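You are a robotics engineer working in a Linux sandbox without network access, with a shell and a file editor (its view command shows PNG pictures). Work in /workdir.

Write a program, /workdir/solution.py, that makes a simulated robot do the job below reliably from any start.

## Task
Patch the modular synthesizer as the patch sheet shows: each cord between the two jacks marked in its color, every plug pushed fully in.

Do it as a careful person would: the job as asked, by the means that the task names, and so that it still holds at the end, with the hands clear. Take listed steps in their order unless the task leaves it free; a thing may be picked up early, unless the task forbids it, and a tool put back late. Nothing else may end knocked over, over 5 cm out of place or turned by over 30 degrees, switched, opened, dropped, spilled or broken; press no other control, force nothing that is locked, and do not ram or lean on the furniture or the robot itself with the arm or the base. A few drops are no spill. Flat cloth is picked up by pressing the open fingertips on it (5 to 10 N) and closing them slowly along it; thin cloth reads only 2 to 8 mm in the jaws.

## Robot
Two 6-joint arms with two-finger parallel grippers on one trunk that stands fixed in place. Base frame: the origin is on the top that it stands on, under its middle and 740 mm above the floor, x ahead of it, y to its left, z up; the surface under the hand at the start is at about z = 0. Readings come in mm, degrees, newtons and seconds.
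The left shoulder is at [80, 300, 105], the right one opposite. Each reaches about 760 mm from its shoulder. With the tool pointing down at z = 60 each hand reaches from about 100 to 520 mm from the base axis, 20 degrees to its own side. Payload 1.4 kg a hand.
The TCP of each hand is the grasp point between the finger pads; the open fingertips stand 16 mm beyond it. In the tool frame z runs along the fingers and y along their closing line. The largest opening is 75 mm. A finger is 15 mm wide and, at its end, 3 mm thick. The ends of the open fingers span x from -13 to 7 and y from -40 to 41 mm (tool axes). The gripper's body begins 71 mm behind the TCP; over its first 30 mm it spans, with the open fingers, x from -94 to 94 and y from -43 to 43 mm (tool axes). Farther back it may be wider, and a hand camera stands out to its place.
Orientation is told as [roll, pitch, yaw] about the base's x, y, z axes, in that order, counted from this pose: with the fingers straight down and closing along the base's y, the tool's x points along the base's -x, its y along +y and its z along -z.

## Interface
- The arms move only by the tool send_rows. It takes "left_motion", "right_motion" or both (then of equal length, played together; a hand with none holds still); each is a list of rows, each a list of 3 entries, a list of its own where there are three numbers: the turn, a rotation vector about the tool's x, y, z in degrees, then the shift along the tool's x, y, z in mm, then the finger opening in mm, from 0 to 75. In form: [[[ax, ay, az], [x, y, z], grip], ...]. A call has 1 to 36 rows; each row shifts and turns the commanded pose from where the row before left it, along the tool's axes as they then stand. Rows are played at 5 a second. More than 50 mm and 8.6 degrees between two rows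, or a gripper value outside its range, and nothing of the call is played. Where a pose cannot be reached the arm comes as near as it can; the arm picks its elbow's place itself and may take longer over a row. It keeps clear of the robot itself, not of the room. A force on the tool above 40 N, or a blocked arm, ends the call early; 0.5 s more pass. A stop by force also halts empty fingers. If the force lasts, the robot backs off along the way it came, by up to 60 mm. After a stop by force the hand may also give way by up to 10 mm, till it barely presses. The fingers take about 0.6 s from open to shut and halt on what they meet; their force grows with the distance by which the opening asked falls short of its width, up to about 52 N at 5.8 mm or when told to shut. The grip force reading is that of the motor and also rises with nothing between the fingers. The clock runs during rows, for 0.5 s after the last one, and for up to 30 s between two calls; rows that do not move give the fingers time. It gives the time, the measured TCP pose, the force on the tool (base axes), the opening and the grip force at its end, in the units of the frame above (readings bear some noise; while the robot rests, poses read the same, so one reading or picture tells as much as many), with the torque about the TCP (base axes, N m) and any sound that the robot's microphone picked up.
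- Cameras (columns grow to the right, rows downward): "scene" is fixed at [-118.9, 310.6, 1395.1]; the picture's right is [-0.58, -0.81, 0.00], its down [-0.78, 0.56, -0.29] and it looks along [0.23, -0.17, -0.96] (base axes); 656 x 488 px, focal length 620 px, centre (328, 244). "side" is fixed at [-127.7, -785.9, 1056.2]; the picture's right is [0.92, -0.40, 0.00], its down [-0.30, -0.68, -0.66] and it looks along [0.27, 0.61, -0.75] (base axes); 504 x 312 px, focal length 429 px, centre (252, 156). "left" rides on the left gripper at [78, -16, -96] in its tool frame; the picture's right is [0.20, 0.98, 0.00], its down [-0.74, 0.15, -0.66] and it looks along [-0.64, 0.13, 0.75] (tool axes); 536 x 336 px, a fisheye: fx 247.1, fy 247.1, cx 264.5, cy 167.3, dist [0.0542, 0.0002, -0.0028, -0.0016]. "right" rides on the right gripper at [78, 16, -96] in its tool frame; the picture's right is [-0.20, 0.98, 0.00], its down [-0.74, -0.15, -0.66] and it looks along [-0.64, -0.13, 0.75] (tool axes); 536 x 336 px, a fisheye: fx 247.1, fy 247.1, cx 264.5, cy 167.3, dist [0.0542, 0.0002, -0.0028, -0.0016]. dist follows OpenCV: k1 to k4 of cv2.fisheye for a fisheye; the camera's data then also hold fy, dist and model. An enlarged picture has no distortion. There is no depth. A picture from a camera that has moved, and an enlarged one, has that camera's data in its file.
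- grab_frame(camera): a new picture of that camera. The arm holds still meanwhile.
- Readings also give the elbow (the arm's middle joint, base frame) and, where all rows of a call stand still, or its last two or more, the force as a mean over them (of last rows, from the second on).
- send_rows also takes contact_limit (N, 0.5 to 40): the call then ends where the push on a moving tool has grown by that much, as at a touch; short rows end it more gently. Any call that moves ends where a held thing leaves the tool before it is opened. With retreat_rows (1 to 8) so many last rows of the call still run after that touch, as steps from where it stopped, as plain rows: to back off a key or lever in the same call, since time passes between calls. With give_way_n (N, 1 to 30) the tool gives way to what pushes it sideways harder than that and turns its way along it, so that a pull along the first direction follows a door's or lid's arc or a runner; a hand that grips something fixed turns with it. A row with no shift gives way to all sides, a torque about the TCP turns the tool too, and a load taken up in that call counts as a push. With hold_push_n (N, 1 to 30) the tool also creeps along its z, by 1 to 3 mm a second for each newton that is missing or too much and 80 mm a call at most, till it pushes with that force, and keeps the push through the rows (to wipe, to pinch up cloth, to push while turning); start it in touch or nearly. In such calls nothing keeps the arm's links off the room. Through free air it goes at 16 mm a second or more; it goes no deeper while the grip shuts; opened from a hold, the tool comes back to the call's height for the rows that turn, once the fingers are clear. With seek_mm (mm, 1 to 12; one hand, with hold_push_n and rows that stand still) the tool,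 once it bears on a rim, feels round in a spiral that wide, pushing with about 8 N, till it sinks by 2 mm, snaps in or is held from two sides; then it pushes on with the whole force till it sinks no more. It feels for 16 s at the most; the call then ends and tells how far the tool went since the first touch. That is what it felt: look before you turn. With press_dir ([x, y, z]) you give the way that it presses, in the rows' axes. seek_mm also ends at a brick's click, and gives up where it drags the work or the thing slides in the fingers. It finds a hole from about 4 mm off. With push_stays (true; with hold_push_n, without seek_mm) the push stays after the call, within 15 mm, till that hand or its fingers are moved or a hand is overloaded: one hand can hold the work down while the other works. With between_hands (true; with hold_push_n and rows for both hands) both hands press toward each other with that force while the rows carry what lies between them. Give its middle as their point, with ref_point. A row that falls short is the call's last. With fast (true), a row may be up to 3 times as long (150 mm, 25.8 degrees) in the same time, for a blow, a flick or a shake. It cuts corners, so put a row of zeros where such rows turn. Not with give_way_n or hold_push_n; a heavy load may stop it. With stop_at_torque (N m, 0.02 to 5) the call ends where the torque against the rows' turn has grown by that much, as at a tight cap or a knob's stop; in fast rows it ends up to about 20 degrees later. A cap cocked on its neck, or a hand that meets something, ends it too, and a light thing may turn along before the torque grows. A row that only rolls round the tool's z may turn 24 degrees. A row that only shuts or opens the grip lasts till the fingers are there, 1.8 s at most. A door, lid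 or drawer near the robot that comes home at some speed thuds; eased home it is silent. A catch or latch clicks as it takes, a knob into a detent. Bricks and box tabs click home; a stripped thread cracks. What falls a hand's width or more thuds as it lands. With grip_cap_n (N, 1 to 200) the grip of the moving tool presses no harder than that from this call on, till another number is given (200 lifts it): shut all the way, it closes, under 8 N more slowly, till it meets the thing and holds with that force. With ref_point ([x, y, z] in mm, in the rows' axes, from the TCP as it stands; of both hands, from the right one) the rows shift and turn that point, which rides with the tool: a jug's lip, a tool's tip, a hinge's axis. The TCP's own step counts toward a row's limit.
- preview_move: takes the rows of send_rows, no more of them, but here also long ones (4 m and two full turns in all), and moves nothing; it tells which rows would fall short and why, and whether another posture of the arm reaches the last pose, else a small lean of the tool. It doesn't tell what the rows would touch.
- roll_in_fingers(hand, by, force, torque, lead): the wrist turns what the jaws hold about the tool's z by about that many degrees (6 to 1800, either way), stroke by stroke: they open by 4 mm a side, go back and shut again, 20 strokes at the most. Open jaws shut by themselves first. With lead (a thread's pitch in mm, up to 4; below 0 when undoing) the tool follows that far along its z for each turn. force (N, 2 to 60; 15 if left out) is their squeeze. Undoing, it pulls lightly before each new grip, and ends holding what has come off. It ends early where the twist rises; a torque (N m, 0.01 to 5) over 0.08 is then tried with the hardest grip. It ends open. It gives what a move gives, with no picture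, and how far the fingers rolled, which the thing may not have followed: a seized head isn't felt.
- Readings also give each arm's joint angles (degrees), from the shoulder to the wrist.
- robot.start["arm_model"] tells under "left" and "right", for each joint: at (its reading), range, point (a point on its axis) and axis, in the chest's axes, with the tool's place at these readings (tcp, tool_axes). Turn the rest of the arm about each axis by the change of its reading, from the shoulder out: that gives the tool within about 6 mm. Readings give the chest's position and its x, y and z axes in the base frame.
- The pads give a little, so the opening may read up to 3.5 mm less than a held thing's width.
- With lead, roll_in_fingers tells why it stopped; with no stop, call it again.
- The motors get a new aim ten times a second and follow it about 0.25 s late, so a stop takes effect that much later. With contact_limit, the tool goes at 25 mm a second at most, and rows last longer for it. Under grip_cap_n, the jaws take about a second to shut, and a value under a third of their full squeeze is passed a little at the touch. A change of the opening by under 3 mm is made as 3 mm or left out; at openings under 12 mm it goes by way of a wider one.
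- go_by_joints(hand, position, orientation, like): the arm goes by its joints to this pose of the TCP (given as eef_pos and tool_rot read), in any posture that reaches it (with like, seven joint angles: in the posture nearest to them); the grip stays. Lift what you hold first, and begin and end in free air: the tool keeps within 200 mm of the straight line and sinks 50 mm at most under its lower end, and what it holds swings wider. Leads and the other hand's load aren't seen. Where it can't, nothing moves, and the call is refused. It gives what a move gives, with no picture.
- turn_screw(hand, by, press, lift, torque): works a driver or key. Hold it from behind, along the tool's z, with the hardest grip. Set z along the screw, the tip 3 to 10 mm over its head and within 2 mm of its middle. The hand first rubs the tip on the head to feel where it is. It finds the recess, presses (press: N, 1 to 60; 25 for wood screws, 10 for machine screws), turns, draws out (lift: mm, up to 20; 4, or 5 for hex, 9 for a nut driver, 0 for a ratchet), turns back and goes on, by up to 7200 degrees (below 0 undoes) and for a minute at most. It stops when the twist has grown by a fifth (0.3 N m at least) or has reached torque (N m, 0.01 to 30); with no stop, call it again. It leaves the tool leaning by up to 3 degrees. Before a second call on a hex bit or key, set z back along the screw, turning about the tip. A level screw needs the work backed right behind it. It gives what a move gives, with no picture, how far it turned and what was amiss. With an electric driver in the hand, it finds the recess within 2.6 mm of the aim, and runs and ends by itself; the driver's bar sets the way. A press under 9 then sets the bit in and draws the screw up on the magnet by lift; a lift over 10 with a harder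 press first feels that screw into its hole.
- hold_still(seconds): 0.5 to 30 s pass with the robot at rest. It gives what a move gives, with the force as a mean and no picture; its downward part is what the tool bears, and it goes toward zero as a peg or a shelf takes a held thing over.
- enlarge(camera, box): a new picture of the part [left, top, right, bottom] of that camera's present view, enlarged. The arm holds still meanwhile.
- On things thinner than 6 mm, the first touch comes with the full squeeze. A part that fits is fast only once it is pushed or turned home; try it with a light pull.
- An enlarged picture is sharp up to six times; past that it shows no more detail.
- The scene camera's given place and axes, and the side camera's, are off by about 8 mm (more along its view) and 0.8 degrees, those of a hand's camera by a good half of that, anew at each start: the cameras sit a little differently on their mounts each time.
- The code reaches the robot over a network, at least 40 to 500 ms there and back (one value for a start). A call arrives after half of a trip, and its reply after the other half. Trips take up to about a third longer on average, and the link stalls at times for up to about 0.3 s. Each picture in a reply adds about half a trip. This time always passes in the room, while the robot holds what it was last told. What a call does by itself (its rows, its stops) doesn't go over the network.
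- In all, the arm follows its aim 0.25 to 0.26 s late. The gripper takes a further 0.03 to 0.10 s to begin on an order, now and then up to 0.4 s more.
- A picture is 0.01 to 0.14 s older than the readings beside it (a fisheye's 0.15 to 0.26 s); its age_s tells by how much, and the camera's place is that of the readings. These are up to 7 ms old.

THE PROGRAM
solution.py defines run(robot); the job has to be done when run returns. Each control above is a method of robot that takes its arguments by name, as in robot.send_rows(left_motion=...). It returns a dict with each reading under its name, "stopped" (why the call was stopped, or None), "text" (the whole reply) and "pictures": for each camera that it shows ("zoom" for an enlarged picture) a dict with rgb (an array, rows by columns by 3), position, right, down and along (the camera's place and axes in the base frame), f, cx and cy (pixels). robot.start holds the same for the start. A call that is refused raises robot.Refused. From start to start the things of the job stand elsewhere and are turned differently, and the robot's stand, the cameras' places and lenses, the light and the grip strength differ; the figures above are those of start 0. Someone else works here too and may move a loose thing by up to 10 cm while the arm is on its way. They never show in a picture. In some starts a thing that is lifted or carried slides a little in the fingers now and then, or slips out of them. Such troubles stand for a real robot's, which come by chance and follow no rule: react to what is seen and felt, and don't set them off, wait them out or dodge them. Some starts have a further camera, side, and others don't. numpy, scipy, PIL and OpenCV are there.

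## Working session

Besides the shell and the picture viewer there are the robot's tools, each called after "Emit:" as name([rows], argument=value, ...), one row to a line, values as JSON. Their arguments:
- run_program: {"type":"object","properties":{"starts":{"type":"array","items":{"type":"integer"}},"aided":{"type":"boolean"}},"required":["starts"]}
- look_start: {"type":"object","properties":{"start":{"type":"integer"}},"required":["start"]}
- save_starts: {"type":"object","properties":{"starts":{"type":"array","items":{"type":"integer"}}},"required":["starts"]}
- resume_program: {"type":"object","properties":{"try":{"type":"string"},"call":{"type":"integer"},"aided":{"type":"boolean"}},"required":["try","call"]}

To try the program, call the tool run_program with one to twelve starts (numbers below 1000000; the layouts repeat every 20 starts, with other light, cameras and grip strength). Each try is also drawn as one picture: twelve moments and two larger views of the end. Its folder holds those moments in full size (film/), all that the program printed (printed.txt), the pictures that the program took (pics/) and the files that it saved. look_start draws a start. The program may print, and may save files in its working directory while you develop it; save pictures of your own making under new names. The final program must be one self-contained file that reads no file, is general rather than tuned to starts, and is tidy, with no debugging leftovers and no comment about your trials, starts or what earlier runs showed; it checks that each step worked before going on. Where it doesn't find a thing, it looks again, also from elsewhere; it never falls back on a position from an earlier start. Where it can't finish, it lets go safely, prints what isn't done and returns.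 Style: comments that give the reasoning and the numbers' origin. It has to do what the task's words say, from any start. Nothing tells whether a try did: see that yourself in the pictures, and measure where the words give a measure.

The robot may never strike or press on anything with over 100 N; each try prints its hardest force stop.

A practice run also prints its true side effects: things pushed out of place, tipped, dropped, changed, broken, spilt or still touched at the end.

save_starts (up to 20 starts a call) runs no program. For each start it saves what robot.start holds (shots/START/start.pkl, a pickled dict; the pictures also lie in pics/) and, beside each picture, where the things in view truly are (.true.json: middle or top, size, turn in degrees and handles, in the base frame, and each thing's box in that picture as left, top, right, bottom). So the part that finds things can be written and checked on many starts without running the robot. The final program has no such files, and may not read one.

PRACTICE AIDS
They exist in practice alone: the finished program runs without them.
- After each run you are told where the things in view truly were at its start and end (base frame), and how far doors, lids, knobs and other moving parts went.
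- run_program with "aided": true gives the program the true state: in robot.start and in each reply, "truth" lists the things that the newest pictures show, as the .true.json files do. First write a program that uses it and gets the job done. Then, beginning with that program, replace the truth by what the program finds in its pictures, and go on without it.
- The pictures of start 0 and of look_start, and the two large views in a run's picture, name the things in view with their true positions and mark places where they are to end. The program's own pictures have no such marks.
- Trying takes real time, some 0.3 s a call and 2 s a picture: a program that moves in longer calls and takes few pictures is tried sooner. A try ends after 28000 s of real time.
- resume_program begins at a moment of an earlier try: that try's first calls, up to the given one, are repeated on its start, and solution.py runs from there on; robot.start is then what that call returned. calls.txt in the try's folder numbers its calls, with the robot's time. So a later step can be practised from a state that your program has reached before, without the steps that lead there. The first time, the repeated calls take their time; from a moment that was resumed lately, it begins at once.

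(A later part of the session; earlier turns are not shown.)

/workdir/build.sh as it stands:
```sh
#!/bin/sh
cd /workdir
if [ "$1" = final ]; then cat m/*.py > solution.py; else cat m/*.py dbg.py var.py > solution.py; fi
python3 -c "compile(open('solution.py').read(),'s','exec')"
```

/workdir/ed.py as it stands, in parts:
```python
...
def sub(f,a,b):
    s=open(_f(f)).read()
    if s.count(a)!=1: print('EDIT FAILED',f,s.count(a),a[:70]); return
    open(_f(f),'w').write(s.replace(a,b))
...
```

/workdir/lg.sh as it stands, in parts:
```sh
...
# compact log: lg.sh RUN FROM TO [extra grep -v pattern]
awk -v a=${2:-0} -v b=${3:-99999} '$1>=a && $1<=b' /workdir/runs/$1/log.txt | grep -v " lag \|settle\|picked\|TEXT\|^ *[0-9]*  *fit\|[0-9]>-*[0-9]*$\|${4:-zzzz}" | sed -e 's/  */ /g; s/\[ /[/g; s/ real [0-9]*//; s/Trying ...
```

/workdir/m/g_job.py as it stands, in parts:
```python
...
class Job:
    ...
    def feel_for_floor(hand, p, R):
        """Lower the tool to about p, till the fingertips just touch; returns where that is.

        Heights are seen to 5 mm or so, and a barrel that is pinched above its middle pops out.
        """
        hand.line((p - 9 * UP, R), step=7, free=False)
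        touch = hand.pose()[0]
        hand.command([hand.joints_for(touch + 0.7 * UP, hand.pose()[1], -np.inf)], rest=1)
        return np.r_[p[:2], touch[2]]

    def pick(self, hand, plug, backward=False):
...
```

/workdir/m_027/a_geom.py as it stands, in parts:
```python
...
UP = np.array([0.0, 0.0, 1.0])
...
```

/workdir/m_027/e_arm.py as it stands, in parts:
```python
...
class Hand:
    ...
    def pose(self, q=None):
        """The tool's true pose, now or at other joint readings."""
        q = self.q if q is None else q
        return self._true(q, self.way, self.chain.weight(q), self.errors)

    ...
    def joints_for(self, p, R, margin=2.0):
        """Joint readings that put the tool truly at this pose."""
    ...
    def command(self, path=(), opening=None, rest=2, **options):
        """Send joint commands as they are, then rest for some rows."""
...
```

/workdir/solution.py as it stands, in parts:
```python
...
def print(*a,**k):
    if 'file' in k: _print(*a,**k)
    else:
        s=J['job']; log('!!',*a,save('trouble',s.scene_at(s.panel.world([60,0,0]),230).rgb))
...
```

```bash
cd /workdir; cat > e1.py <<'EOF'
from ed import *
g='g_job'
sub(g,'''        touch = hand.pose()[0]
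        hand.command([hand.joints_for(touch + 0.7 * UP, hand.pose()[1], -np.inf)], rest=1)
        return np.r_[p[:2], touch[2]]
''','''        p = np.r_[p[:2], hand.pose()[0][2]]
        hand.command([hand.joints_for(p + 0.7 * UP, R, -np.inf)], rest=1)  # friction keeps it down
        return p
''')
EOF
python3 e1.py; ./build.sh; awk 'length>100{print FILENAME":"FNR}' m/*.py; python3 -m pyflakes --version; sed -n 445,650p m/g_job.py; grep -n "def heading" -A8 m/a_geom.py;  grep -n "def to_box" -A8 m/a_geom.py
```

```text
        10 mm of command are 5 to 8 N. More would turn a plug in the fingers if its tip sticks.
        """
        hand.settle(p + 4 * UP, R)
        hand.line((p - 10 * UP, R), step=4, free=False)
        return p[2] - hand.pose()[0][2]

    @staticmethod
    def sweep(hand, p, R, radius):
        """Sweep cords outward from a jack with the plug's tip, or its collar would clamp them."""
        turns = np.arange(0, 631, 45)
        radii = np.interp(turns, [0, 270], [5, radius])  # it starts just outside the hole
        spiral = radii[:, None] * heading(azimuth_of(R[:, 1]) + turns)
        hand.line((p + spiral[0] + 8 * UP, R), (p + spiral[0] + 1.5 * UP, R), free=False, rest=1)
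        hand.follow([hand.joints_for(p + point, R, -np.inf)
                     for point in [*(spiral[1:] + 1.5 * UP), 5 * UP]], free=False, rest=0)

    def liked_slant(self, colour, jack):
        """After a setback a hand comes from another side, as a cord may hang where it went."""
        return (0, 35, -35, 60, -60)[self.setbacks[colour, jack] % 5]

    def enter(self, hand, jack):
        """Set the upright plug into a jack as far as it goes without force; open the fingers."""
        colour = self.held.colour
        choice = self.plan.insertion(hand, self.held, jack, liked=self.liked_slant(colour, jack))
        if choice is None:
            raise Trouble(f'{jack_name(jack)} is out of reach')
        p, R = choice.poses[0]
        ahead, aside = unit(R[:, 0] * [1, 1, 0]), R[:, 1]
        self.travel(hand, p + 16 * UP, R)
        hand.command(rest=2, grip_cap_n=FULL_GRIP)
        if not hand.take_bearings(self.panel) and self.panel_has_moved():
            raise Missed('the synthesizer has moved')
        view = self.look_at_held(hand)
        slid = drawn_back(view, self.held) or 0  # in the shade or behind its cord it may not show
        if abs(slid) > 5:
            raise Missed('the plug has slid in the fingers')
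        self.held.middle = self.held.at(MIDDLE + slid)
        # The camera judges poorly how far the tip is from it; a touch beside the jack tells.
        p, R = self.upright_at(self.hole(jack), R)
        higher = self.touch_down(hand, p + 13 * aside, R) - GIVE
        hand.line((p + 13 * aside + (8 - higher) * UP, R), free=False)
        if abs(higher) > 6:
            raise Missed('the tip is not where it was seen')
        self.held = self.held.moved_along_sight(view.p, -higher)
        p, R = self.upright_at(self.hole(jack), R)
        if self.plan.standing:
            self.sweep(hand, p, R, 23 if self.setbacks[colour, jack] else 17)
        # The tip finds the hole from 2 mm off. A plug that has turned on the way has it ahead.
        for forth, across in ((0, 0), (-3, 0), (3, 0), (0, 3), (0, -3), (-6, 0)):
            place = p + forth * ahead + across * aside
            if self.touch_down(hand, place, R) > GIVE + 3:
                break
            hand.line((place + 6 * UP, R), step=8, free=False)
        else:
            raise Missed(f'the plug did not find {jack_name(jack)}')
        depth = self.work_in(hand, self.held.at(0))
        if abs(COLLAR - RESTING - depth) > 2.5:  # it isn't on the jack's spring
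            slid = drawn_back(self.look_at_held(hand), self.held)
            if slid is None or abs(slid) > 3 or not 13 < depth < 22:
                raise Missed(f'the plug did not go into {jack_name(jack)}')
        depth = min(depth, COLLAR - RESTING)
        self.plan.standing[jack], self.held = self.plug_in(jack, colour, depth), None
        hand.command(opening=SNUG, rest=4)

    def work_in(self, hand, tip):
        """Push a plug down on its jack's spring; returns how deep it is.

        Four degrees aslant it jams, so it is rocked for as long as that helps: first against the
        way that it tends to turn in the fingers, and back only if the tip is too deep to skid.
        """
        depth, tilt = -np.inf, 4
        for rocks_left in range(4, -1, -1):
            self.push(hand, tip, [([4, 8, 11, 14], 0)])
            p, R = hand.pose()
            pivot = p + R @ tip
            gain, depth = PANEL_TOP - pivot[2] - depth, PANEL_TOP - pivot[2]
            if depth > 16 or not rocks_left or gain < 0.8 and (tilt < 0 or depth < 9):
                return depth
            tilt = -8 if gain < 0.8 else 4 * np.sign(tilt)
            R = R @ turn(-tilt * SIDEWAYS)
            hand.line((pivot - R @ tip, R), step=0.8, free=False, push=(tip, -11 * UP))

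    @staticmethod
    def push(hand, tip, stages):
        """Push a plug straight down by stages, and ease off; True if it snapped in.

        A command that merely lies below the plug would bend the soft wrist and jam the shaft,
        so each joint is given the very torque of a vertical push.
        """
        hand.has_heard('snap')
        for forces, twist in stages:
            twists = twist * heading(45 * np.arange(len(forces)))
            twists[-1] = 0
            try:
                hand.command([hand.pushing(hand.q, tip, -force * UP, twist)
                              for force, twist in zip(forces, twists)])
            except Trouble:  # the plug's jump into the jack can trip the arm's force stop
                return hand.has_heard('snap')
            # After the last row, that stop takes the command back without telling.
            if forces[-1] > max(20, 2 * norm(hand.force)):
                hand.anchor()
            snapped = hand.has_heard('snap')
            if snapped:
                hand.command([hand.pushing(hand.q, tip, -20 * UP)])
                break
        hand.command(np.linspace(hand.aim_q, hand.q, 4)[1:])
        return snapped

    def reach_standing(self, jack, hand=None):
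        """Bring a hand's open fingers to both sides of a standing plug; returns the hand."""
        liked = self.liked_slant(self.plan.standing[jack].colour, jack)
        choice, hand = min(((self.plan.insertion(h, HELD_UPRIGHT, jack, 28, liked), h)
                            for h in ([hand] if hand else self.hands)), key=lambda c: cost_of(c[0]))
        if choice is None:
            raise Trouble(f'{jack_name(jack)} is out of reach')
        R = choice.poses[0][1]
        p, ahead = self.plan.standing[jack].middle - R @ DEEP_PINCH, unit(R[:, 0] * [1, 1, 0])
        # Coming down in front of the plug, the fingers brush its cord back and don't pinch it.
        self.travel(hand, p + 14 * ahead + 40 * UP, R, opening=28)
        if not hand.take_bearings(self.panel) and self.panel_has_moved():
            raise Trouble('the synthesizer has moved')
        self.standing_proud(hand, jack)
        hand.line((self.plan.standing[jack].middle - R @ DEEP_PINCH + 14 * ahead + 8 * UP, R),
                  step=12)
        return hand

    def grip_standing(self, hand, jack):
        """Close the open fingers deep on a plug that stands between them; returns how it is held.

        They close lightly first, since a cord that is caught beside the plug must not be crushed.
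        """
        plug, camera_side = self.plan.standing[jack], hand.pose()[1][:, 0]
        for lean in (-SWING_LEAN, np.degrees(np.arcsin(camera_side[2]))):  # else as it leans now
            R = tool_axes(azimuth_of(camera_side), lean)
            p = plug.middle - R @ DEEP_PINCH
            if hand.room(hand.joints_for(p, R, -np.inf)) > 6:
                break
        for again in (True, True, False):
            hand.settle(p, R, 1.0)
            hand.command(opening=0, rest=7, grip_cap_n=LIGHT_GRIP)
            # A cord that can't be shaken off from three sides is held along with the barrel.
            if 11 < hand.width < (14.5 if again or self.setbacks[plug.colour, jack] < 2 else 19):
                hand.command(rest=3, grip_cap_n=FULL_GRIP)
                return plug.seen_from(*hand.pose())
            if hand.width < 3:
                self.forget(jack)
                break
            if again:  # sliding down close along the barrel, the fingers strip a cord off it
                hand.command(opening=26, rest=3)
                hand.line((p + 28 * UP, R), step=10, free=False)
                hand.command(opening=SNUG, rest=3)
                hand.settle(p + 26 * UP, R, 1.0)
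                hand.line((p, R), step=5, free=False)
        self.setbacks[plug.colour, jack] += 1
        raise Trouble(f'the {plug.colour} plug in {jack_name(jack)} was not gripped')

    def push_home(self, hand, jack, again):
        """Grip the plug anew, so that nothing strains it sideways, push it home and check it.

        If it doesn't snap in, it has jammed or a cord is under its collar. With again, it is then
        drawn out, to be set in anew, and the answer is False.
        """
        held = self.grip_standing(hand, jack)
        if self.plan.standing[jack].at(0)[2] > PANEL_TOP - 15:
            self.work_in(hand, held.at(0))
        snapped = self.push(hand, held.at(0), HOME_PUSH)
        self.setbacks[held.colour, jack] += not snapped
        if again and not snapped:
            self.pull_out(hand, jack, held)
            return False
        self.let_go(hand, 35)
        hand.take_bearings(self.panel)
        # A cord in front of the plug can mislead the camera by some millimetres, but hardly by 8.
        if (self.standing_proud(hand, jack) or 0) > 8 or not snapped:
            raise Trouble(f'the plug is not home in {jack_name(jack)}')
        self.plan.standing[jack] = self.plug_in(jack, held.colour)
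        self.seated.add(jack)
        return True

    def pull_out(self, hand, jack, held):
        """Draw a gripped plug out of its jack; it is then held as if it had been swung."""
        self.held, (p, R) = held, hand.pose()
        depth = PANEL_TOP - (p + R @ held.at(0))[2]
        self.forget(jack)
        for force in (0, 8, 16, 24):
            hand.line((p + (depth + 10) * UP, R), step=7, free=False, push=(held.at(0), force * UP))
            if hand.pose()[0][2] > p[2] + depth:
                hand.command(rest=1, grip_cap_n=FIRM_GRIP)
                hand.has_heard('pop')
                return
        self.plan.standing[jack], self.held = self.plug_in(jack, held.colour, depth), None
        raise Trouble(f'the plug did not come out of {jack_name(jack)}')

    def unplug(self, jack, hand=None):
        """Take a standing plug out of its jack; returns the hand that holds it."""
        hand = self.reach_standing(jack, hand)
        self.pull_out(hand, jack, self.grip_standing(hand, jack))
        return hand

    def let_go(self, hand, up):
        hand.command(opening=26, rest=4, grip_cap_n=FIRM_GRIP)
        self.held = None
        p, R = hand.pose()
        self.glide(hand, p + up * UP, R, free=False)

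56:def heading(azimuth, rise=0.0):
57-    """Unit vectors from their azimuth and their angle above the horizontal."""
58-    a, r = np.broadcast_arrays(np.radians(azimuth), np.radians(rise))
59-    return np.stack([np.cos(a) * np.cos(r), np.sin(a) * np.cos(r), np.sin(r)], -1)
60-
61-
62-def azimuth_of(v):
63-    return np.degrees(np.arctan2(v[1], v[0]))
64-
76:def to_box(points, low, high):
77-    """Distance of points from a box, negative inside."""
78-    d = np.maximum(np.subtract(low, points), points - high)
79-    return norm(np.maximum(d, 0)) + np.minimum(d.max(-1), 0)
80-
81-
82-def grid(x0, x1, y0, y1, z, per_mm):
83-    """Points of a level rectangle, laid out like a picture from above: x up, y to the left."""
84-    x, y = np.meshgrid(x1 - np.arange((x1 - x0) * per_mm) / per_mm,
python3.13: No module named pyflakes
```

```bash
cd /workdir; sed -i "s/        depth = PANEL_TOP - (p + R @ held.at(0))\[2\]/        depth = shortfall((p + R @ held.at(0))[2], PANEL_TOP)/" m/g_job.py; ./build.sh; python3 - <<'EOF'
import ast,builtins,symtable
src=open('/workdir/solution.py').read()
ns={}; 
import os; os.chdir('/tmp'); exec(compile(src,'s','exec'),ns)
def walk(t):
    for s in t.get_symbols():
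        if s.is_global() and s.is_referenced() and s.get_name() not in ns and not hasattr(builtins,s.get_name()): print('undefined',t.get_name(),s.get_name())
    for c in t.get_children(): walk(c)
walk(symtable.symtable(src,'s','exec'))
import re
attrs=set(re.findall(r'self\.(\w+)\(',open('/workdir/m/g_job.py').read()))
print([a for a in attrs if not hasattr(ns['Job'],a)])
EOF
```

```text
undefined top row
undefined top column
undefined top side
undefined top x
undefined top y
undefined top z
[]
```

Emit:
run_program(starts=[701,702,703,704,706,708,709,710,711,712,715,716])

```text
start 701: the program ran to its end; ended at 2753 s after 1378 calls; force stops 1, the hardest at 40 N; side effects: none; picture: runs/028_start701/film.png
truly, at the start (base frame, mm): red patch cord middle [380.0, -247.0, 12.0]; red patch plug middle [252.0, -228.0, 16.0], turned -89.0 degrees; red patch plug middle [253.0, -268.0, 16.0], turned -89.0 degrees; yellow patch cord middle [373.0, 323.0, 12.0]; yellow patch plug middle [245.0, 342.0, 16.0], turned -89.0 degrees; yellow patch plug middle [245.0, 302.0, 16.0], turned -89.0 degrees; blue patch cord middle [371.0, 483.0, 12.0]; blue patch plug middle [242.0, 502.0, 16.0], turned -89.0 degrees; blue patch plug middle [243.0, 462.0, 16.0], turned -89.0 degrees; green patch cord middle [372.0, 404.0, 12.0]; green patch plug middle [243.0, 422.0, 16.0], turned -89.0 degrees; green patch plug middle [244.0, 382.0, 16.0], turned -89.0 degrees; orange patch cord middle [382.0, -327.0, 12.0]; orange patch plug middle [253.0, -308.0, 16.0], turned -89.0 degrees; orange patch plug middle [254.0, -348.0, 16.0], turned -89.0 degrees; purple patch cord middle [379.0, -167.0, 12.0]
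truly, at the end (base frame, mm): red patch cord middle [309.0, 244.0, 87.0]; red patch plug middle [250.0, 231.0, 67.0], turned -72.0 degrees; red patch plug middle [298.0, 144.0, 67.0], turned -13.0 degrees; yellow patch cord middle [296.0, 88.0, 105.0]; yellow patch plug middle [299.0, 56.0, 67.0], turned -129.0 degrees; yellow patch plug middle [251.0, 187.0, 67.0], turned -82.0 degrees; blue patch cord middle [319.0, 34.0, 94.0]; blue patch plug middle [300.0, -32.0, 67.0], turned -134.0 degrees; blue patch plug middle [252.0, 143.0, 67.0], turned -76.0 degrees; green patch cord middle [252.0, -48.0, 93.0]; green patch plug middle [300.0, -76.0, 67.0], turned -132.0 degrees; green patch plug middle [253.0, 55.0, 67.0], turned -106.0 degrees; orange patch cord middle [288.0, 119.0, 110.0]; orange patch plug middle [253.0, 11.0, 67.0], turned -79.0 degrees; orange patch plug middle [298.0, 100.0, 67.0], turned 0.0 degrees; purple patch cord middle [311.0, 37.0, 131.0]

start 702: the simulator could not run this start; take another

start 703: the program ran to its end; ended at 5045 s after 2680 calls; force stops 1, the hardest at 40 N; side effects: none; picture: runs/028_start703/film.png
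truly, at the start (base frame, mm): red patch cord middle [384.0, -195.0, 12.0]; red patch plug middle [256.0, -175.0, 16.0], turned -90.0 degrees; red patch plug middle [256.0, -215.0, 16.0], turned -90.0 degrees; yellow patch cord middle [384.0, 375.0, 12.0]; yellow patch plug middle [256.0, 395.0, 16.0], turned -90.0 degrees; yellow patch plug middle [256.0, 355.0, 16.0], turned -90.0 degrees; blue patch cord middle [384.0, 535.0, 12.0]; blue patch plug middle [256.0, 555.0, 16.0], turned -90.0 degrees; blue patch plug middle [256.0, 515.0, 16.0], turned -90.0 degrees; green patch cord middle [384.0, 455.0, 12.0]; green patch plug middle [256.0, 475.0, 16.0], turned -90.0 degrees; green patch plug middle [256.0, 435.0, 16.0], turned -90.0 degrees; orange patch cord middle [384.0, -275.0, 12.0]; orange patch plug middle [256.0, -255.0, 16.0], turned -90.0 degrees; orange patch plug middle [256.0, -295.0, 16.0], turned -90.0 degrees; purple patch cord middle [384.0, -115.0, 12.0]
truly, at the end (base frame, mm): red patch cord middle [315.0, 230.0, 83.0]; red patch plug middle [287.0, 282.0, 67.0], turned -42.0 degrees; red patch plug middle [324.0, 190.0, 67.0], turned -29.0 degrees; yellow patch cord middle [296.0, 124.0, 95.0]; yellow patch plug middle [315.0, 102.0, 67.0], turned -107.0 degrees; yellow patch plug middle [282.0, 238.0, 67.0], turned -91.0 degrees; blue patch cord middle [390.0, 198.0, 45.0]; blue patch plug middle [450.0, 223.0, 20.0], turned -35.0 degrees; blue patch plug middle [328.0, 111.0, 68.0], turned 57.0 degrees; green patch cord middle [273.0, 12.0, 94.0]; green patch plug middle [303.0, -29.0, 67.0], turned -108.0 degrees; green patch plug middle [270.0, 107.0, 67.0], turned -122.0 degrees; orange patch cord middle [347.0, 75.0, 116.0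]; orange patch plug middle [266.0, 63.0, 67.0], turned -76.0 degrees; orange patch plug middle [320.0, 146.0, 67.0], turned -93.0 degrees; purple patch cord middle [328.0, 81.0, 130.0]

start 704: the simulator could not run this start; take another

start 706: the program ran to its end; ended at 4348 s after 2078 calls; force stops 1, the hardest at 40 N; side effects: none; picture: runs/028_start706/film.png
truly, at the start (base frame, mm): red patch cord middle [363.0, -241.0, 12.0]; red patch plug middle [235.0, -220.0, 16.0], turned -90.0 degrees; red patch plug middle [235.0, -260.0, 16.0], turned -90.0 degrees; yellow patch cord middle [366.0, 329.0, 12.0]; yellow patch plug middle [238.0, 350.0, 16.0], turned -90.0 degrees; yellow patch plug middle [238.0, 310.0, 16.0], turned -90.0 degrees; blue patch cord middle [367.0, 489.0, 12.0]; blue patch plug middle [239.0, 510.0, 16.0], turned -90.0 degrees; blue patch plug middle [239.0, 470.0, 16.0], turned -90.0 degrees; green patch cord middle [366.0, 410.0, 12.0]; green patch plug middle [238.0, 430.0, 16.0], turned -90.0 degrees; green patch plug middle [238.0, 390.0, 16.0], turned -90.0 degrees; orange patch cord middle [363.0, -321.0, 12.0]; orange patch plug middle [235.0, -300.0, 16.0], turned -90.0 degrees; orange patch plug middle [235.0, -340.0, 16.0], turned -90.0 degrees; purple patch cord middle [364.0, -161.0, 12.0]
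truly, at the end (base frame, mm): red patch cord middle [304.0, 205.0, 91.0]; red patch plug middle [242.0, 236.0, 67.0], turned -22.0 degrees; red patch plug middle [289.0, 149.0, 67.0], turned -7.0 degrees; yellow patch cord middle [295.0, 82.0, 100.0]; yellow patch plug middle [290.0, 61.0, 67.0], turned -118.0 degrees; yellow patch plug middle [243.0, 192.0, 67.0], turned -95.0 degrees; blue patch cord middle [305.0, 28.0, 95.0]; blue patch plug middle [292.0, -27.0, 67.0], turned -141.0 degrees; blue patch plug middle [243.0, 148.0, 67.0], turned -107.0 degrees; green patch cord middle [230.0, -36.0, 85.0]; green patch plug middle [292.0, -71.0, 67.0], turned 169.0 degrees; green patch plug middle [244.0, 60.0, 67.0], turned -101.0 degrees; orange patch cord middle [280.0, 127.0, 94.0]; orange patch plug middle [245.0, 16.0, 67.0], turned -40.0 degrees; orange patch plug middle [290.0, 105.0, 67.0], turned 13.0 degrees; purple patch cord middle [305.0, 27.0, 119.0]

start 708: the program ran to its end; ended at 3125 s after 1415 calls; force stops 0; side effects: none; picture: runs/028_start708/film.png
truly, at the start (base frame, mm): red patch cord middle [383.0, -148.0, 12.0]; red patch plug middle [255.0, -126.0, 16.0], turned -91.0 degrees; red patch plug middle [254.0, -166.0, 16.0], turned -91.0 degrees; yellow patch cord middle [390.0, 422.0, 12.0]; yellow patch plug middle [262.0, 444.0, 16.0], turned -91.0 degrees; yellow patch plug middle [261.0, 404.0, 16.0], turned -91.0 degrees; blue patch cord middle [391.0, 582.0, 12.0]; blue patch plug middle [264.0, 604.0, 16.0], turned -91.0 degrees; blue patch plug middle [263.0, 564.0, 16.0], turned -91.0 degrees; green patch cord middle [390.0, 503.0, 12.0]; green patch plug middle [263.0, 524.0, 16.0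], turned -91.0 degrees; green patch plug middle [262.0, 484.0, 16.0], turned -91.0 degrees; orange patch cord middle [382.0, -227.0, 12.0]; orange patch plug middle [254.0, -206.0, 16.0], turned -91.0 degrees; orange patch plug middle [253.0, -246.0, 16.0], turned -91.0 degrees; purple patch cord middle [384.0, -68.0, 12.0]
truly, at the end (base frame, mm): red patch cord middle [249.0, 308.0, 78.0]; red patch plug middle [310.0, 244.0, 67.0], turned -92.0 degrees; red patch plug middle [265.0, 333.0, 67.0], turned -89.0 degrees; yellow patch cord middle [329.0, 201.0, 103.0]; yellow patch plug middle [308.0, 156.0, 67.0], turned -124.0 degrees; yellow patch plug middle [264.0, 289.0, 67.0], turned -83.0 degrees; blue patch cord middle [344.0, 151.0, 118.0]; blue patch plug middle [307.0, 68.0, 67.0], turned -130.0 degrees; blue patch plug middle [263.0, 245.0, 67.0], turned -71.0 degrees; green patch cord middle [260.0, 55.0, 90.0]; green patch plug middle [307.0, 24.0, 67.0], turned -103.0 degrees; green patch plug middle [263.0, 157.0, 67.0], turned -78.0 degrees; orange patch cord middle [339.0, 191.0, 101.0]; orange patch plug middle [262.0, 113.0, 67.0], turned -52.0 degrees; orange patch plug middle [309.0, 200.0, 67.0], turned -54.0 degrees; purple patch cord middle [320.0, 149.0, 108.0]

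start 709: the simulator could not run this start; take another

start 710: the simulator could not run this start; take another

start 711: the simulator could not run this start; take another

start 712: the program ran to its end; ended at 2438 s after 1272 calls; force stops 1, the hardest at 40 N; side effects: none; picture: runs/028_start712/film.png
truly, at the start (base frame, mm): red patch cord middle [367.0, -253.0, 12.0]; red patch plug middle [239.0, -229.0, 16.0], turned -92.0 degrees; red patch plug middle [238.0, -269.0, 16.0], turned -92.0 degrees; yellow patch cord middle [382.0, 317.0, 12.0]; yellow patch plug middle [255.0, 341.0, 16.0], turned -92.0 degrees; yellow patch plug middle [253.0, 301.0, 16.0], turned -92.0 degrees; blue patch cord middle [386.0, 477.0, 12.0]; blue patch plug middle [259.0, 501.0, 16.0], turned -92.0 degrees; blue patch plug middle [258.0, 461.0, 16.0], turned -92.0 degrees; green patch cord middle [384.0, 397.0, 12.0]; green patch plug middle [257.0, 421.0, 16.0], turned -92.0 degrees; green patch plug middle [256.0, 381.0, 16.0], turned -92.0 degrees; orange patch cord middle [364.0, -333.0, 12.0]; orange patch plug middle [237.0, -309.0, 16.0], turned -92.0 degrees; orange patch plug middle [236.0, -349.0, 16.0], turned -92.0 degrees; purple patch cord middle [369.0, -173.0, 12.0]
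truly, at the end (base frame, mm): red patch cord middle [327.0, 206.0, 95.0]; red patch plug middle [256.0, 230.0, 67.0], turned -75.0 degrees; red patch plug middle [299.0, 141.0, 67.0], turned -34.0 degrees; yellow patch cord middle [259.0, 72.0, 92.0]; yellow patch plug middle [297.0, 52.0, 67.0], turned -134.0 degrees; yellow patch plug middle [255.0, 185.0, 67.0], turned -87.0 degrees; blue patch cord middle [314.0, 27.0, 102.0]; blue patch plug middle [295.0, -36.0, 67.0], turned -102.0 degrees; blue patch plug middle [253.0, 142.0, 67.0], turned -109.0 degrees; green patch cord middle [245.0, -47.0, 88.0]; green patch plug middle [293.0, -80.0, 67.0], turned -165.0 degrees; green patch plug middle [251.0, 54.0, 67.0], turned -110.0 degrees; orange patch cord middle [312.0, 101.0, 102.0]; orange patch plug middle [250.0, 10.0, 67.0], turned -73.0 degrees; orange patch plug middle [298.0, 96.0, 67.0], turned 5.0 degrees; purple patch cord middle [309.0, 34.0, 116.0]

start 715: the program ran to its end; ended at 2565 s after 1449 calls; force stops 0; side effects: none; picture: runs/028_start715/film.png
truly, at the start (base frame, mm): red patch cord middle [373.0, -97.0, 12.0]; red patch plug middle [245.0, -77.0, 16.0], turned -90.0 degrees; red patch plug middle [245.0, -117.0, 16.0], turned -90.0 degrees; yellow patch cord middle [371.0, 473.0, 12.0]; yellow patch plug middle [243.0, 493.0, 16.0], turned -90.0 degrees; yellow patch plug middle [243.0, 453.0, 16.0], turned -90.0 degrees; blue patch cord middle [370.0, 633.0, 12.0]; blue patch plug middle [242.0, 653.0, 16.0], turned -90.0 degrees; blue patch plug middle [242.0, 613.0, 16.0], turned -90.0 degrees; green patch cord middle [371.0, 553.0, 12.0]; green patch plug middle [242.0, 573.0, 16.0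], turned -90.0 degrees; green patch plug middle [243.0, 533.0, 16.0], turned -90.0 degrees; orange patch cord middle [373.0, -177.0, 12.0]; orange patch plug middle [245.0, -157.0, 16.0], turned -90.0 degrees; orange patch plug middle [245.0, -197.0, 16.0], turned -90.0 degrees; purple patch cord middle [373.0, -17.0, 12.0]
truly, at the end (base frame, mm): red patch cord middle [311.0, 350.0, 92.0]; red patch plug middle [293.0, 294.0, 67.0], turned -69.0 degrees; red patch plug middle [247.0, 382.0, 67.0], turned -108.0 degrees; yellow patch cord middle [315.0, 260.0, 99.0]; yellow patch plug middle [294.0, 206.0, 67.0], turned -114.0 degrees; yellow patch plug middle [247.0, 338.0, 67.0], turned -34.0 degrees; blue patch cord middle [333.0, 209.0, 123.0]; blue patch plug middle [294.0, 118.0, 67.0], turned -129.0 degrees; blue patch plug middle [247.0, 293.0, 67.0], turned -47.0 degrees; green patch cord middle [293.0, 132.0, 92.0]; green patch plug middle [294.0, 74.0, 67.0], turned -134.0 degrees; green patch plug middle [248.0, 206.0, 67.0], turned -64.0 degrees; orange patch cord middle [310.0, 258.0, 99.0]; orange patch plug middle [248.0, 162.0, 67.0], turned -24.0 degrees; orange patch plug middle [293.0, 250.0, 67.0], turned -29.0 degrees; purple patch cord middle [303.0, 176.0, 114.0]

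start 716: the program ran to its end; ended at 2617 s after 1324 calls; force stops 0; side effects: none; picture: runs/028_start716/film.png
truly, at the start (base frame, mm): red patch cord middle [384.0, -145.0, 12.0]; red patch plug middle [256.0, -125.0, 16.0], turned -90.0 degrees; red patch plug middle [256.0, -165.0, 16.0], turned -90.0 degrees; yellow patch cord middle [384.0, 425.0, 12.0]; yellow patch plug middle [256.0, 445.0, 16.0], turned -90.0 degrees; yellow patch plug middle [256.0, 405.0, 16.0], turned -90.0 degrees; blue patch cord middle [384.0, 585.0, 12.0]; blue patch plug middle [256.0, 605.0, 16.0], turned -90.0 degrees; blue patch plug middle [256.0, 565.0, 16.0], turned -90.0 degrees; green patch cord middle [384.0, 505.0, 12.0]; green patch plug middle [256.0, 525.0, 16.0], turned -90.0 degrees; green patch plug middle [256.0, 485.0, 16.0], turned -90.0 degrees; orange patch cord middle [384.0, -225.0, 12.0]; orange patch plug middle [256.0, -205.0, 16.0], turned -90.0 degrees; orange patch plug middle [256.0, -245.0, 16.0], turned -90.0 degrees; purple patch cord middle [384.0, -65.0, 12.0]
truly, at the end (base frame, mm): red patch cord middle [334.0, 317.0, 92.0]; red patch plug middle [306.0, 246.0, 67.0], turned -54.0 degrees; red patch plug middle [259.0, 334.0, 67.0], turned -117.0 degrees; yellow patch cord middle [304.0, 195.0, 104.0]; yellow patch plug middle [305.0, 158.0, 67.0], turned -134.0 degrees; yellow patch plug middle [260.0, 290.0, 67.0], turned -51.0 degrees; blue patch cord middle [340.0, 154.0, 100.0]; blue patch plug middle [306.0, 70.0, 67.0], turned -158.0 degrees; blue patch plug middle [260.0, 246.0, 67.0], turned -39.0 degrees; green patch cord middle [342.0, 96.0, 99.0]; green patch plug middle [306.0, 26.0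, 67.0], turned -113.0 degrees; green patch plug middle [260.0, 158.0, 67.0], turned -101.0 degrees; orange patch cord middle [340.0, 144.0, 114.0]; orange patch plug middle [260.0, 114.0, 67.0], turned -92.0 degrees; orange patch plug middle [306.0, 202.0, 67.0], turned -41.0 degrees; purple patch cord middle [322.0, 137.0, 127.0]
```

```bash
cd /workdir; for s in 701 703 706 708 712 715 716; do echo "== $s"; grep -h '!!\|END\|CRASH\|REDO\|DRAW\|heard' runs/028_start$s/log.txt | cut -c1-130 | tr '\n' '|' | sed 's/  */ /g; s/Trying again: //g' | cut -c1-2600; echo; done; cat lg.sh; for s in 702 704; do ls runs/028_start$s 2>/dev/null | wc -l; tail -3 runs/028_start$s/log.txt; done
```

```text
== 701
1575 !! the back wall is out of reach. 73|2752 !! All cords are patched and all plugs are home. 133|2752 END seated 12 previews 28 real 4176|

== 703
1762 REDO 2|1902 !! the left arm stopped (stopped in row 4 (left hand): the held thing left the tool; the commanded pose is now |1916 !! a blue plug cannot be reached. 93|1944 !! a blue plug cannot be reached. 96|2122 !! a blue plug cannot be reached. 118|2134 DRAW OUT blue|2169 heard pop|2280 !! the blue plug has turned in the fingers. 127|2512 !! a blue plug cannot be reached. 146|2725 !! a blue plug cannot be reached. 166|2956 !! the blue plug is not as it was seen. 192|3137 !! a blue plug cannot be reached. 214|3148 DRAW OUT blue|3175 heard pop|3258 !! the blue plug was not taken as it should be. 221|3473 !! the blue plug has turned in the fingers. 238|3562 !! the left arm stopped (stopped in row 4 (left hand): the held thing left the tool; the commanded pose is now |3653 !! the left arm stopped (stopped in row 5 (left hand): the held thing left the tool; the commanded pose is now |3742 !! the left arm stopped (stopped in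 row 4 (left hand): the held thing left the tool; the commanded pose is now |3959 !! the left arm stopped (stopped in row 5 (left hand): the held thing left the tool; the commanded pose is now |4022 !! the left arm stopped (stopped in row 5 (left hand): the held thing left the tool; the commanded pose is now |4088 !! the left arm stopped (stopped in row 5 (left hand): the held thing left the tool; the commanded pose is now |4140 !! the blue plug cannot be taken like this. 285|4153 DRAW OUT blue|4181 heard pop|4192 !! the left arm stopped (stopped in row 8 (left hand): the held thing left the tool; the commanded pose is now |4255 !! the left arm stopped (stopped in row 5 (left hand): the held thing left the tool; the commanded pose is now |4304 !! the blue plug cannot be taken like this. 298|4567 REDO 3|4663 !! the blue plug cannot be taken like this. 320|4729 !! the left arm stopped (stopped in row 5 (left hand): the held thing left the tool; the commanded pose is now |4741 !! a blue plug cannot be reached. 328|4781 !! the blue plug is not as it was seen. 335|4810 !! the blue plug cannot be taken like this. 338|4841 !! the blue plug cannot be taken like this. 341|4894 !! the left arm stopped (stopped in row 5 (left hand): the held thing left the tool; the commanded pose is now |4924 !! the blue plug cannot be taken like this. 349|5045 !! Not done: blue in front jack 3, blue in back jack 7. 361|5045 END seated 10 previews 81 real 6085|

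== 706
1231 REDO 15|1363 !! no jack is within reach. 54|2038 !! the back wall is out of reach. 84|2812 !! the blue plug would not go into back jack 7. 121|3003 REDO 14|3501 !! the purple plug was not taken as it should be. 160|3899 !! the right arm stopped (stopped in row 4 (right hand): the held thing left the tool; the commanded pose is no|4008 !! a cord holds the hand back. 195|4023 !! a cord holds the hand back. 196|4023 heard thud|4077 !! the purple plug was not taken as it should be. 201|4347 !! All cords are patched and all plugs are home. 225|4347 END seated 12 previews 95 real 5916|

== 708
 351 !! the left arm stopped (stopped in row 1 (left hand): the held thing left the tool; the commanded pose is now | 401 !! the red plug is not as it was seen. 18| 602 !! the left arm stopped (stopped in row 5 (left hand): the held thing left the tool; the commanded pose is now |1972 !! the orange plug cannot be taken like this. 88|3124 !! All cords are patched and all plugs are home. 143|3124 END seated 12 previews 69 real 4162|

== 712
1043 !! the left arm stopped (stopped in row 4 (left hand): the held thing left the tool; the commanded pose is now |2437 !! All cords are patched and all plugs are home. 122|2437 END seated 12 previews 60 real 3752|

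== 715
2564 !! All cords are patched and all plugs are home. 119|2564 END seated 12 previews 138 real 3926|

== 716
1455 !! the orange plug was not taken as it should be. 66|1524 !! the orange plug was not taken as it should be. 70|1916 !! the blue plug has turned in the fingers. 92|2616 !! All cords are patched and all plugs are home. 129|2616 END seated 12 previews 91 real 3745|

#!/bin/sh
# compact log: lg.sh RUN FROM TO [extra grep -v pattern]
awk -v a=${2:-0} -v b=${3:-99999} '$1>=a && $1<=b' /workdir/runs/$1/log.txt | grep -v " lag \|settle\|picked\|TEXT\|^ *[0-9]*  *fit\|[0-9]>-*[0-9]*$\|${4:-zzzz}" | sed -e 's/  */ /g; s/\[ /[/g; s/ real [0-9]*//; s/Trying again: //; s/ w1[23]\.[0-9]//; s/pushed 14 n[0-9]/e/; s/pushed 33.5 /P/; s/\. /  /g; s/\.\]/]/g; s/^ //; s/; the commanded.*//; s/the [a-z]* arm stopped (stopped//; s/ (the readings.*//; s/ -*[0-9],-*[0-9] a/ a/; s/ s0\.[12][0-9] a-*[0-9]*//; s/back -*0\.[0-9]* [0-9]*$/b0/; s/in az/az/; s/ r-*[0-9]* z/ z/g; s/ a6[67] s0.00//' | awk '{t=$1; $1=""; if($2=="SURVEY") {$2=""; printf "\n%s%s",t,$0} else printf "|%s",substr($0,2)} END{print ""}'
4
  32    no bearings
  99 cal [6, 6] [207.9 176.5  61. ]
4
  91 cal [6, 6] [266.3  89.9  61. ]
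```

```bash
cd /workdir; free -g | head -2; nproc; cat /sys/fs/cgroup/memory.max /sys/fs/cgroup/memory.peak /sys/fs/cgroup/memory.events 2>/dev/null; for s in 709 710 711; do tail -2 runs/028_start$s/log.txt | cut -c1-150; done; sh lg.sh 028_start703 1550 3500 | sed 's/close [0-9]* [^|]*/close/g; s/|LAG \[[^|]*//g; s/\(|close[ 0-9]*\)\{3,\}/|closeN/g' | cut -c1-700
```

```text
               total        used        free      shared  buff/cache   available
Mem:               3           0           3           0           0           3
2
  92 cal [6, 6] [244.8 134.9  61. ]
 100 cal [6, 6] [241.5 126.5  61. ]
  95 cal [6, 5] [272.3 231.9  61. ]
|back 11.5 74|took l [-2 8] az 179|enter 11|b0|t2.2|t9.7|e 17.2|az 180|Pn3 29.9 snap F17,18,2|back -1.5 76|SEATED 11
1626  77 4/4 b[9 425 -45] az178 z13 b[9 385 -45] az177 z12|pick l|floor -0.5 z28.0 e0.9 [-0.5 -0.9]|held 80 [-5 9] a25|held 81 [-5 10] a24 s0.35 a25|held 82 [-9 15] a65 T[]/1|enter 2|b0|t3.8|t6.9|e 12.3|e 18.4|az 190|Pn7 27.3 F17,24,27,29,30,33,6|took l [-2 6] az 189|REDO 2|enter 2|b0|t1.5|t10.2|e 17.3|az 219|Pn4 30.3 snap F17,22,21,5|b0|SEATED 2
1827  86 3/3 b[48 279 -45] az103 z11|pick l|floor 4.3 z25.4 e0.4 [-2.5 -1.2]|held 89 [-4 5] a14|held 90 [-2 3] a12 s0.33 a14|!! in row 4 (left hand): the held thing left the tool
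1916  92 3/3 b[110 -82 7] az48 z8|!! a blue plug cannot be reached 93
1916  94 3/3 b[110 -82 7] az48 z8|close|!! a blue plug cannot be reached 96
1959  97 3/3 b[111 -82 7] az53 z9|closeN|!! a blue plug cannot be reached 118
2134  119 3/3 b[108 -88 7] az224 z7|DRAW OUT blue|reach 2|b0|heard pop|took l [-4 5] az 210|lay left b[160 300 -45] az180 r0
2210  121 4/4 b[103 313 -45] az218 z12 b[59 392 -45] az124 z11|pick l|floor 4.4 z26.7 e1.0 [-1.2 -0.5]|held 124 [-8 10] a9|held 125 [-9 11] a9 s0.33 a9|held 126 [-14 11] a66 s0.10 w0.0 a9 T[]/1|!! the blue plug has turned in the fingers 127
2295  128 3/4 b[39 296 -45] az231 z11|closeN|pick l|floor -0.0 z27.1 e1.2 [-0.9 -0.9]|held 139 [-5 10] a27|held 140 [-4 10] a25 s0.34 a27|held 141 [-9 14] a66 T[]/0|enter 2|b0|t2.4|t8.9|e 16.7|az 210|Pn4 30.1 snap F14,21,19,4|b0|SEATED 2
2497  144 2/3|close|!! a blue plug cannot be reached 146
2532  147 3/3 b[147 115 -45] az94 z4|closeN|!! a blue plug cannot be reached 166
2739  167 3/3 b[64 138 7] az42 z-0|closeN|pick l|close 190|close 191|!! the blue plug is not as it was seen 192
2976  193 3/3 b[147 115 -45] az279 z-0|closeN|!! a blue plug cannot be reached 214
3148  215 3/3 b[143 119 7] az245 z-0|DRAW OUT blue|reach 2|b0|heard pop|took l [-3 5] az 210|lay left b[160 300 -45] az180 r0
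3216  217 4/4 b[118 362 -45] az36 z11 b[138 308 -46] az356 z6|pick l back|floor 1.6 z25.2 e0.9 [-0.4 -0.4]|held 220 [-3 11] -2,180 a180 s0.25 w16.8 a180|!! the blue plug was not taken as it should be 221
3268  222 4/4 b[119 360 -45] az33 z11 b[137 303 -45] az360 z10|pick l back|floor 2.8 z25.6 e0.9 [-0.6 -0.8]|held 225 [-4 8] -0,-178 a179|lay left b[110 360 -45] az140 r0
3333  226 3/4 b[104 356 -45] az123 z11|close|pick l|floor 0.6 z26.4 e1.9 [-1.7 0 ]|held 230 [-7 5] a28|held 231 [-6 5] a25|held 232 [-11 4] a24 s0.26 w11.3 a25 T[]/43|held 233 [-8 0] a25 s0.28 w11.3 a24|held 234 [-12 1] a19 s0.26 w11.3 a25 T[]/48|held 235 [-12 1] a18 s0.26 w11.3 a19|held 236 [-17 0] a-7 s0.25 w11.1 a18 T[]/74|held 237 [-2 -11] a-22 s0.35 w11.1 a-7|!! the blue plug has turned in the fingers 238|lay left b[110 300 -45] az180 r0
```

```bash
cd /workdir; awk '$1>=1827 && $1<=1920' runs/028_start703/log.txt | cut -c1-200 | tr '\n' '|' | sed 's/  */ /g'; echo; cat sv.py | head -30; python3 sv.py 028_start703 3 560 86 89 90 91 93 118
```

```text
1827 SURVEY 86 3/3 b[ 48 279 -45] az103 r-11 z11 real 2968|1827 pick l |1850 fit 87 b[ 46 277 -40] az101 r-13 s0.38 [13, 12]|1855 fit 88 b[ 47 277 -40] az102 r-13 s0.36 [13]|1861 floor 4.3 z25.4 e0.4 [-2.5 -1.2]|1865 held 89 [-4 5] 0,-0 a14 s0.24 w13.2 a13 |1865 picked l p[ 51.2 281.2 -4.5] f[-0.4 1. -0.5] w13.2|1882 held 90 [-2 3] -0,0 a12 s0.33 w13.2 a14 |1892 1.5>34|1894 2.0>28|1896 2.1>23|1897 2.4>15|1899 2.2>8|1899 TEXT ['stopped in row 4 (left hand): the held thing left the tool; the commanded pose is now the measured one']|1902 !! Trying again: the left arm stopped (stopped in row 4 (left hand): the held thing left the tool; the commanded pose is now the measured one). 91|1916 SURVEY 92 3/3 b[110 -82 7] az48 r-8 z8 real 3075|1916 !! Trying again: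 a blue plug cannot be reached. 93|1916 SURVEY 94 3/3 b[110 -82 7] az48 r-9 z8 real 3091|
# sv.py RUN cols width n1 n2 ... : montage of debug pictures; n:k = k-th tile of a survey / k-th half of a two-view fit
import sys,glob,cv2,numpy as np
run,cols,w=sys.argv[1],int(sys.argv[2]),int(sys.argv[3]); ims=[]
for a in sys.argv[4:]:
    if '/' in a: run,a=a.split('/')
    n,*k=a.split(':'); f=glob.glob('/workdir/runs/%s/d%03d_*.jpg'%(run,int(n)))[0]; im=cv2.imread(f)
    if 'survey' in f and k: k=int(k[0]); h,ww=im.shape[0]//2,im.shape[1]//2; im=im[k//2*h:k//2*h+h,k%2*ww:k%2*ww+ww]
    elif 'fit' in f and im.shape[1]>1.5*im.shape[0]: k=int(k[0]) if k else 1; ww=im.shape[1]//2; im=im[:,k*ww:k*ww+ww]
    im=cv2.resize(im,(w,im.shape[0]*w//im.shape[1]),interpolation=cv2.INTER_AREA); cv2.putText(im,a,(3,14),0,.5,(0,255,255),1); ims.append(im)
ims+=[ims[0][:1]*0]*(-len(ims)%cols); rows=[]
for k in range(0,len(ims),cols):
    h=max(i.shape[0] for i in ims[k:k+cols]); rows.append(np.hstack([np.pad(i,((0,h-i.shape[0]),(0,0),(0,0))) for i in ims[k:k+cols]]))
cv2.imwrite('/workdir/v/a.png',np.vstack(rows))
```

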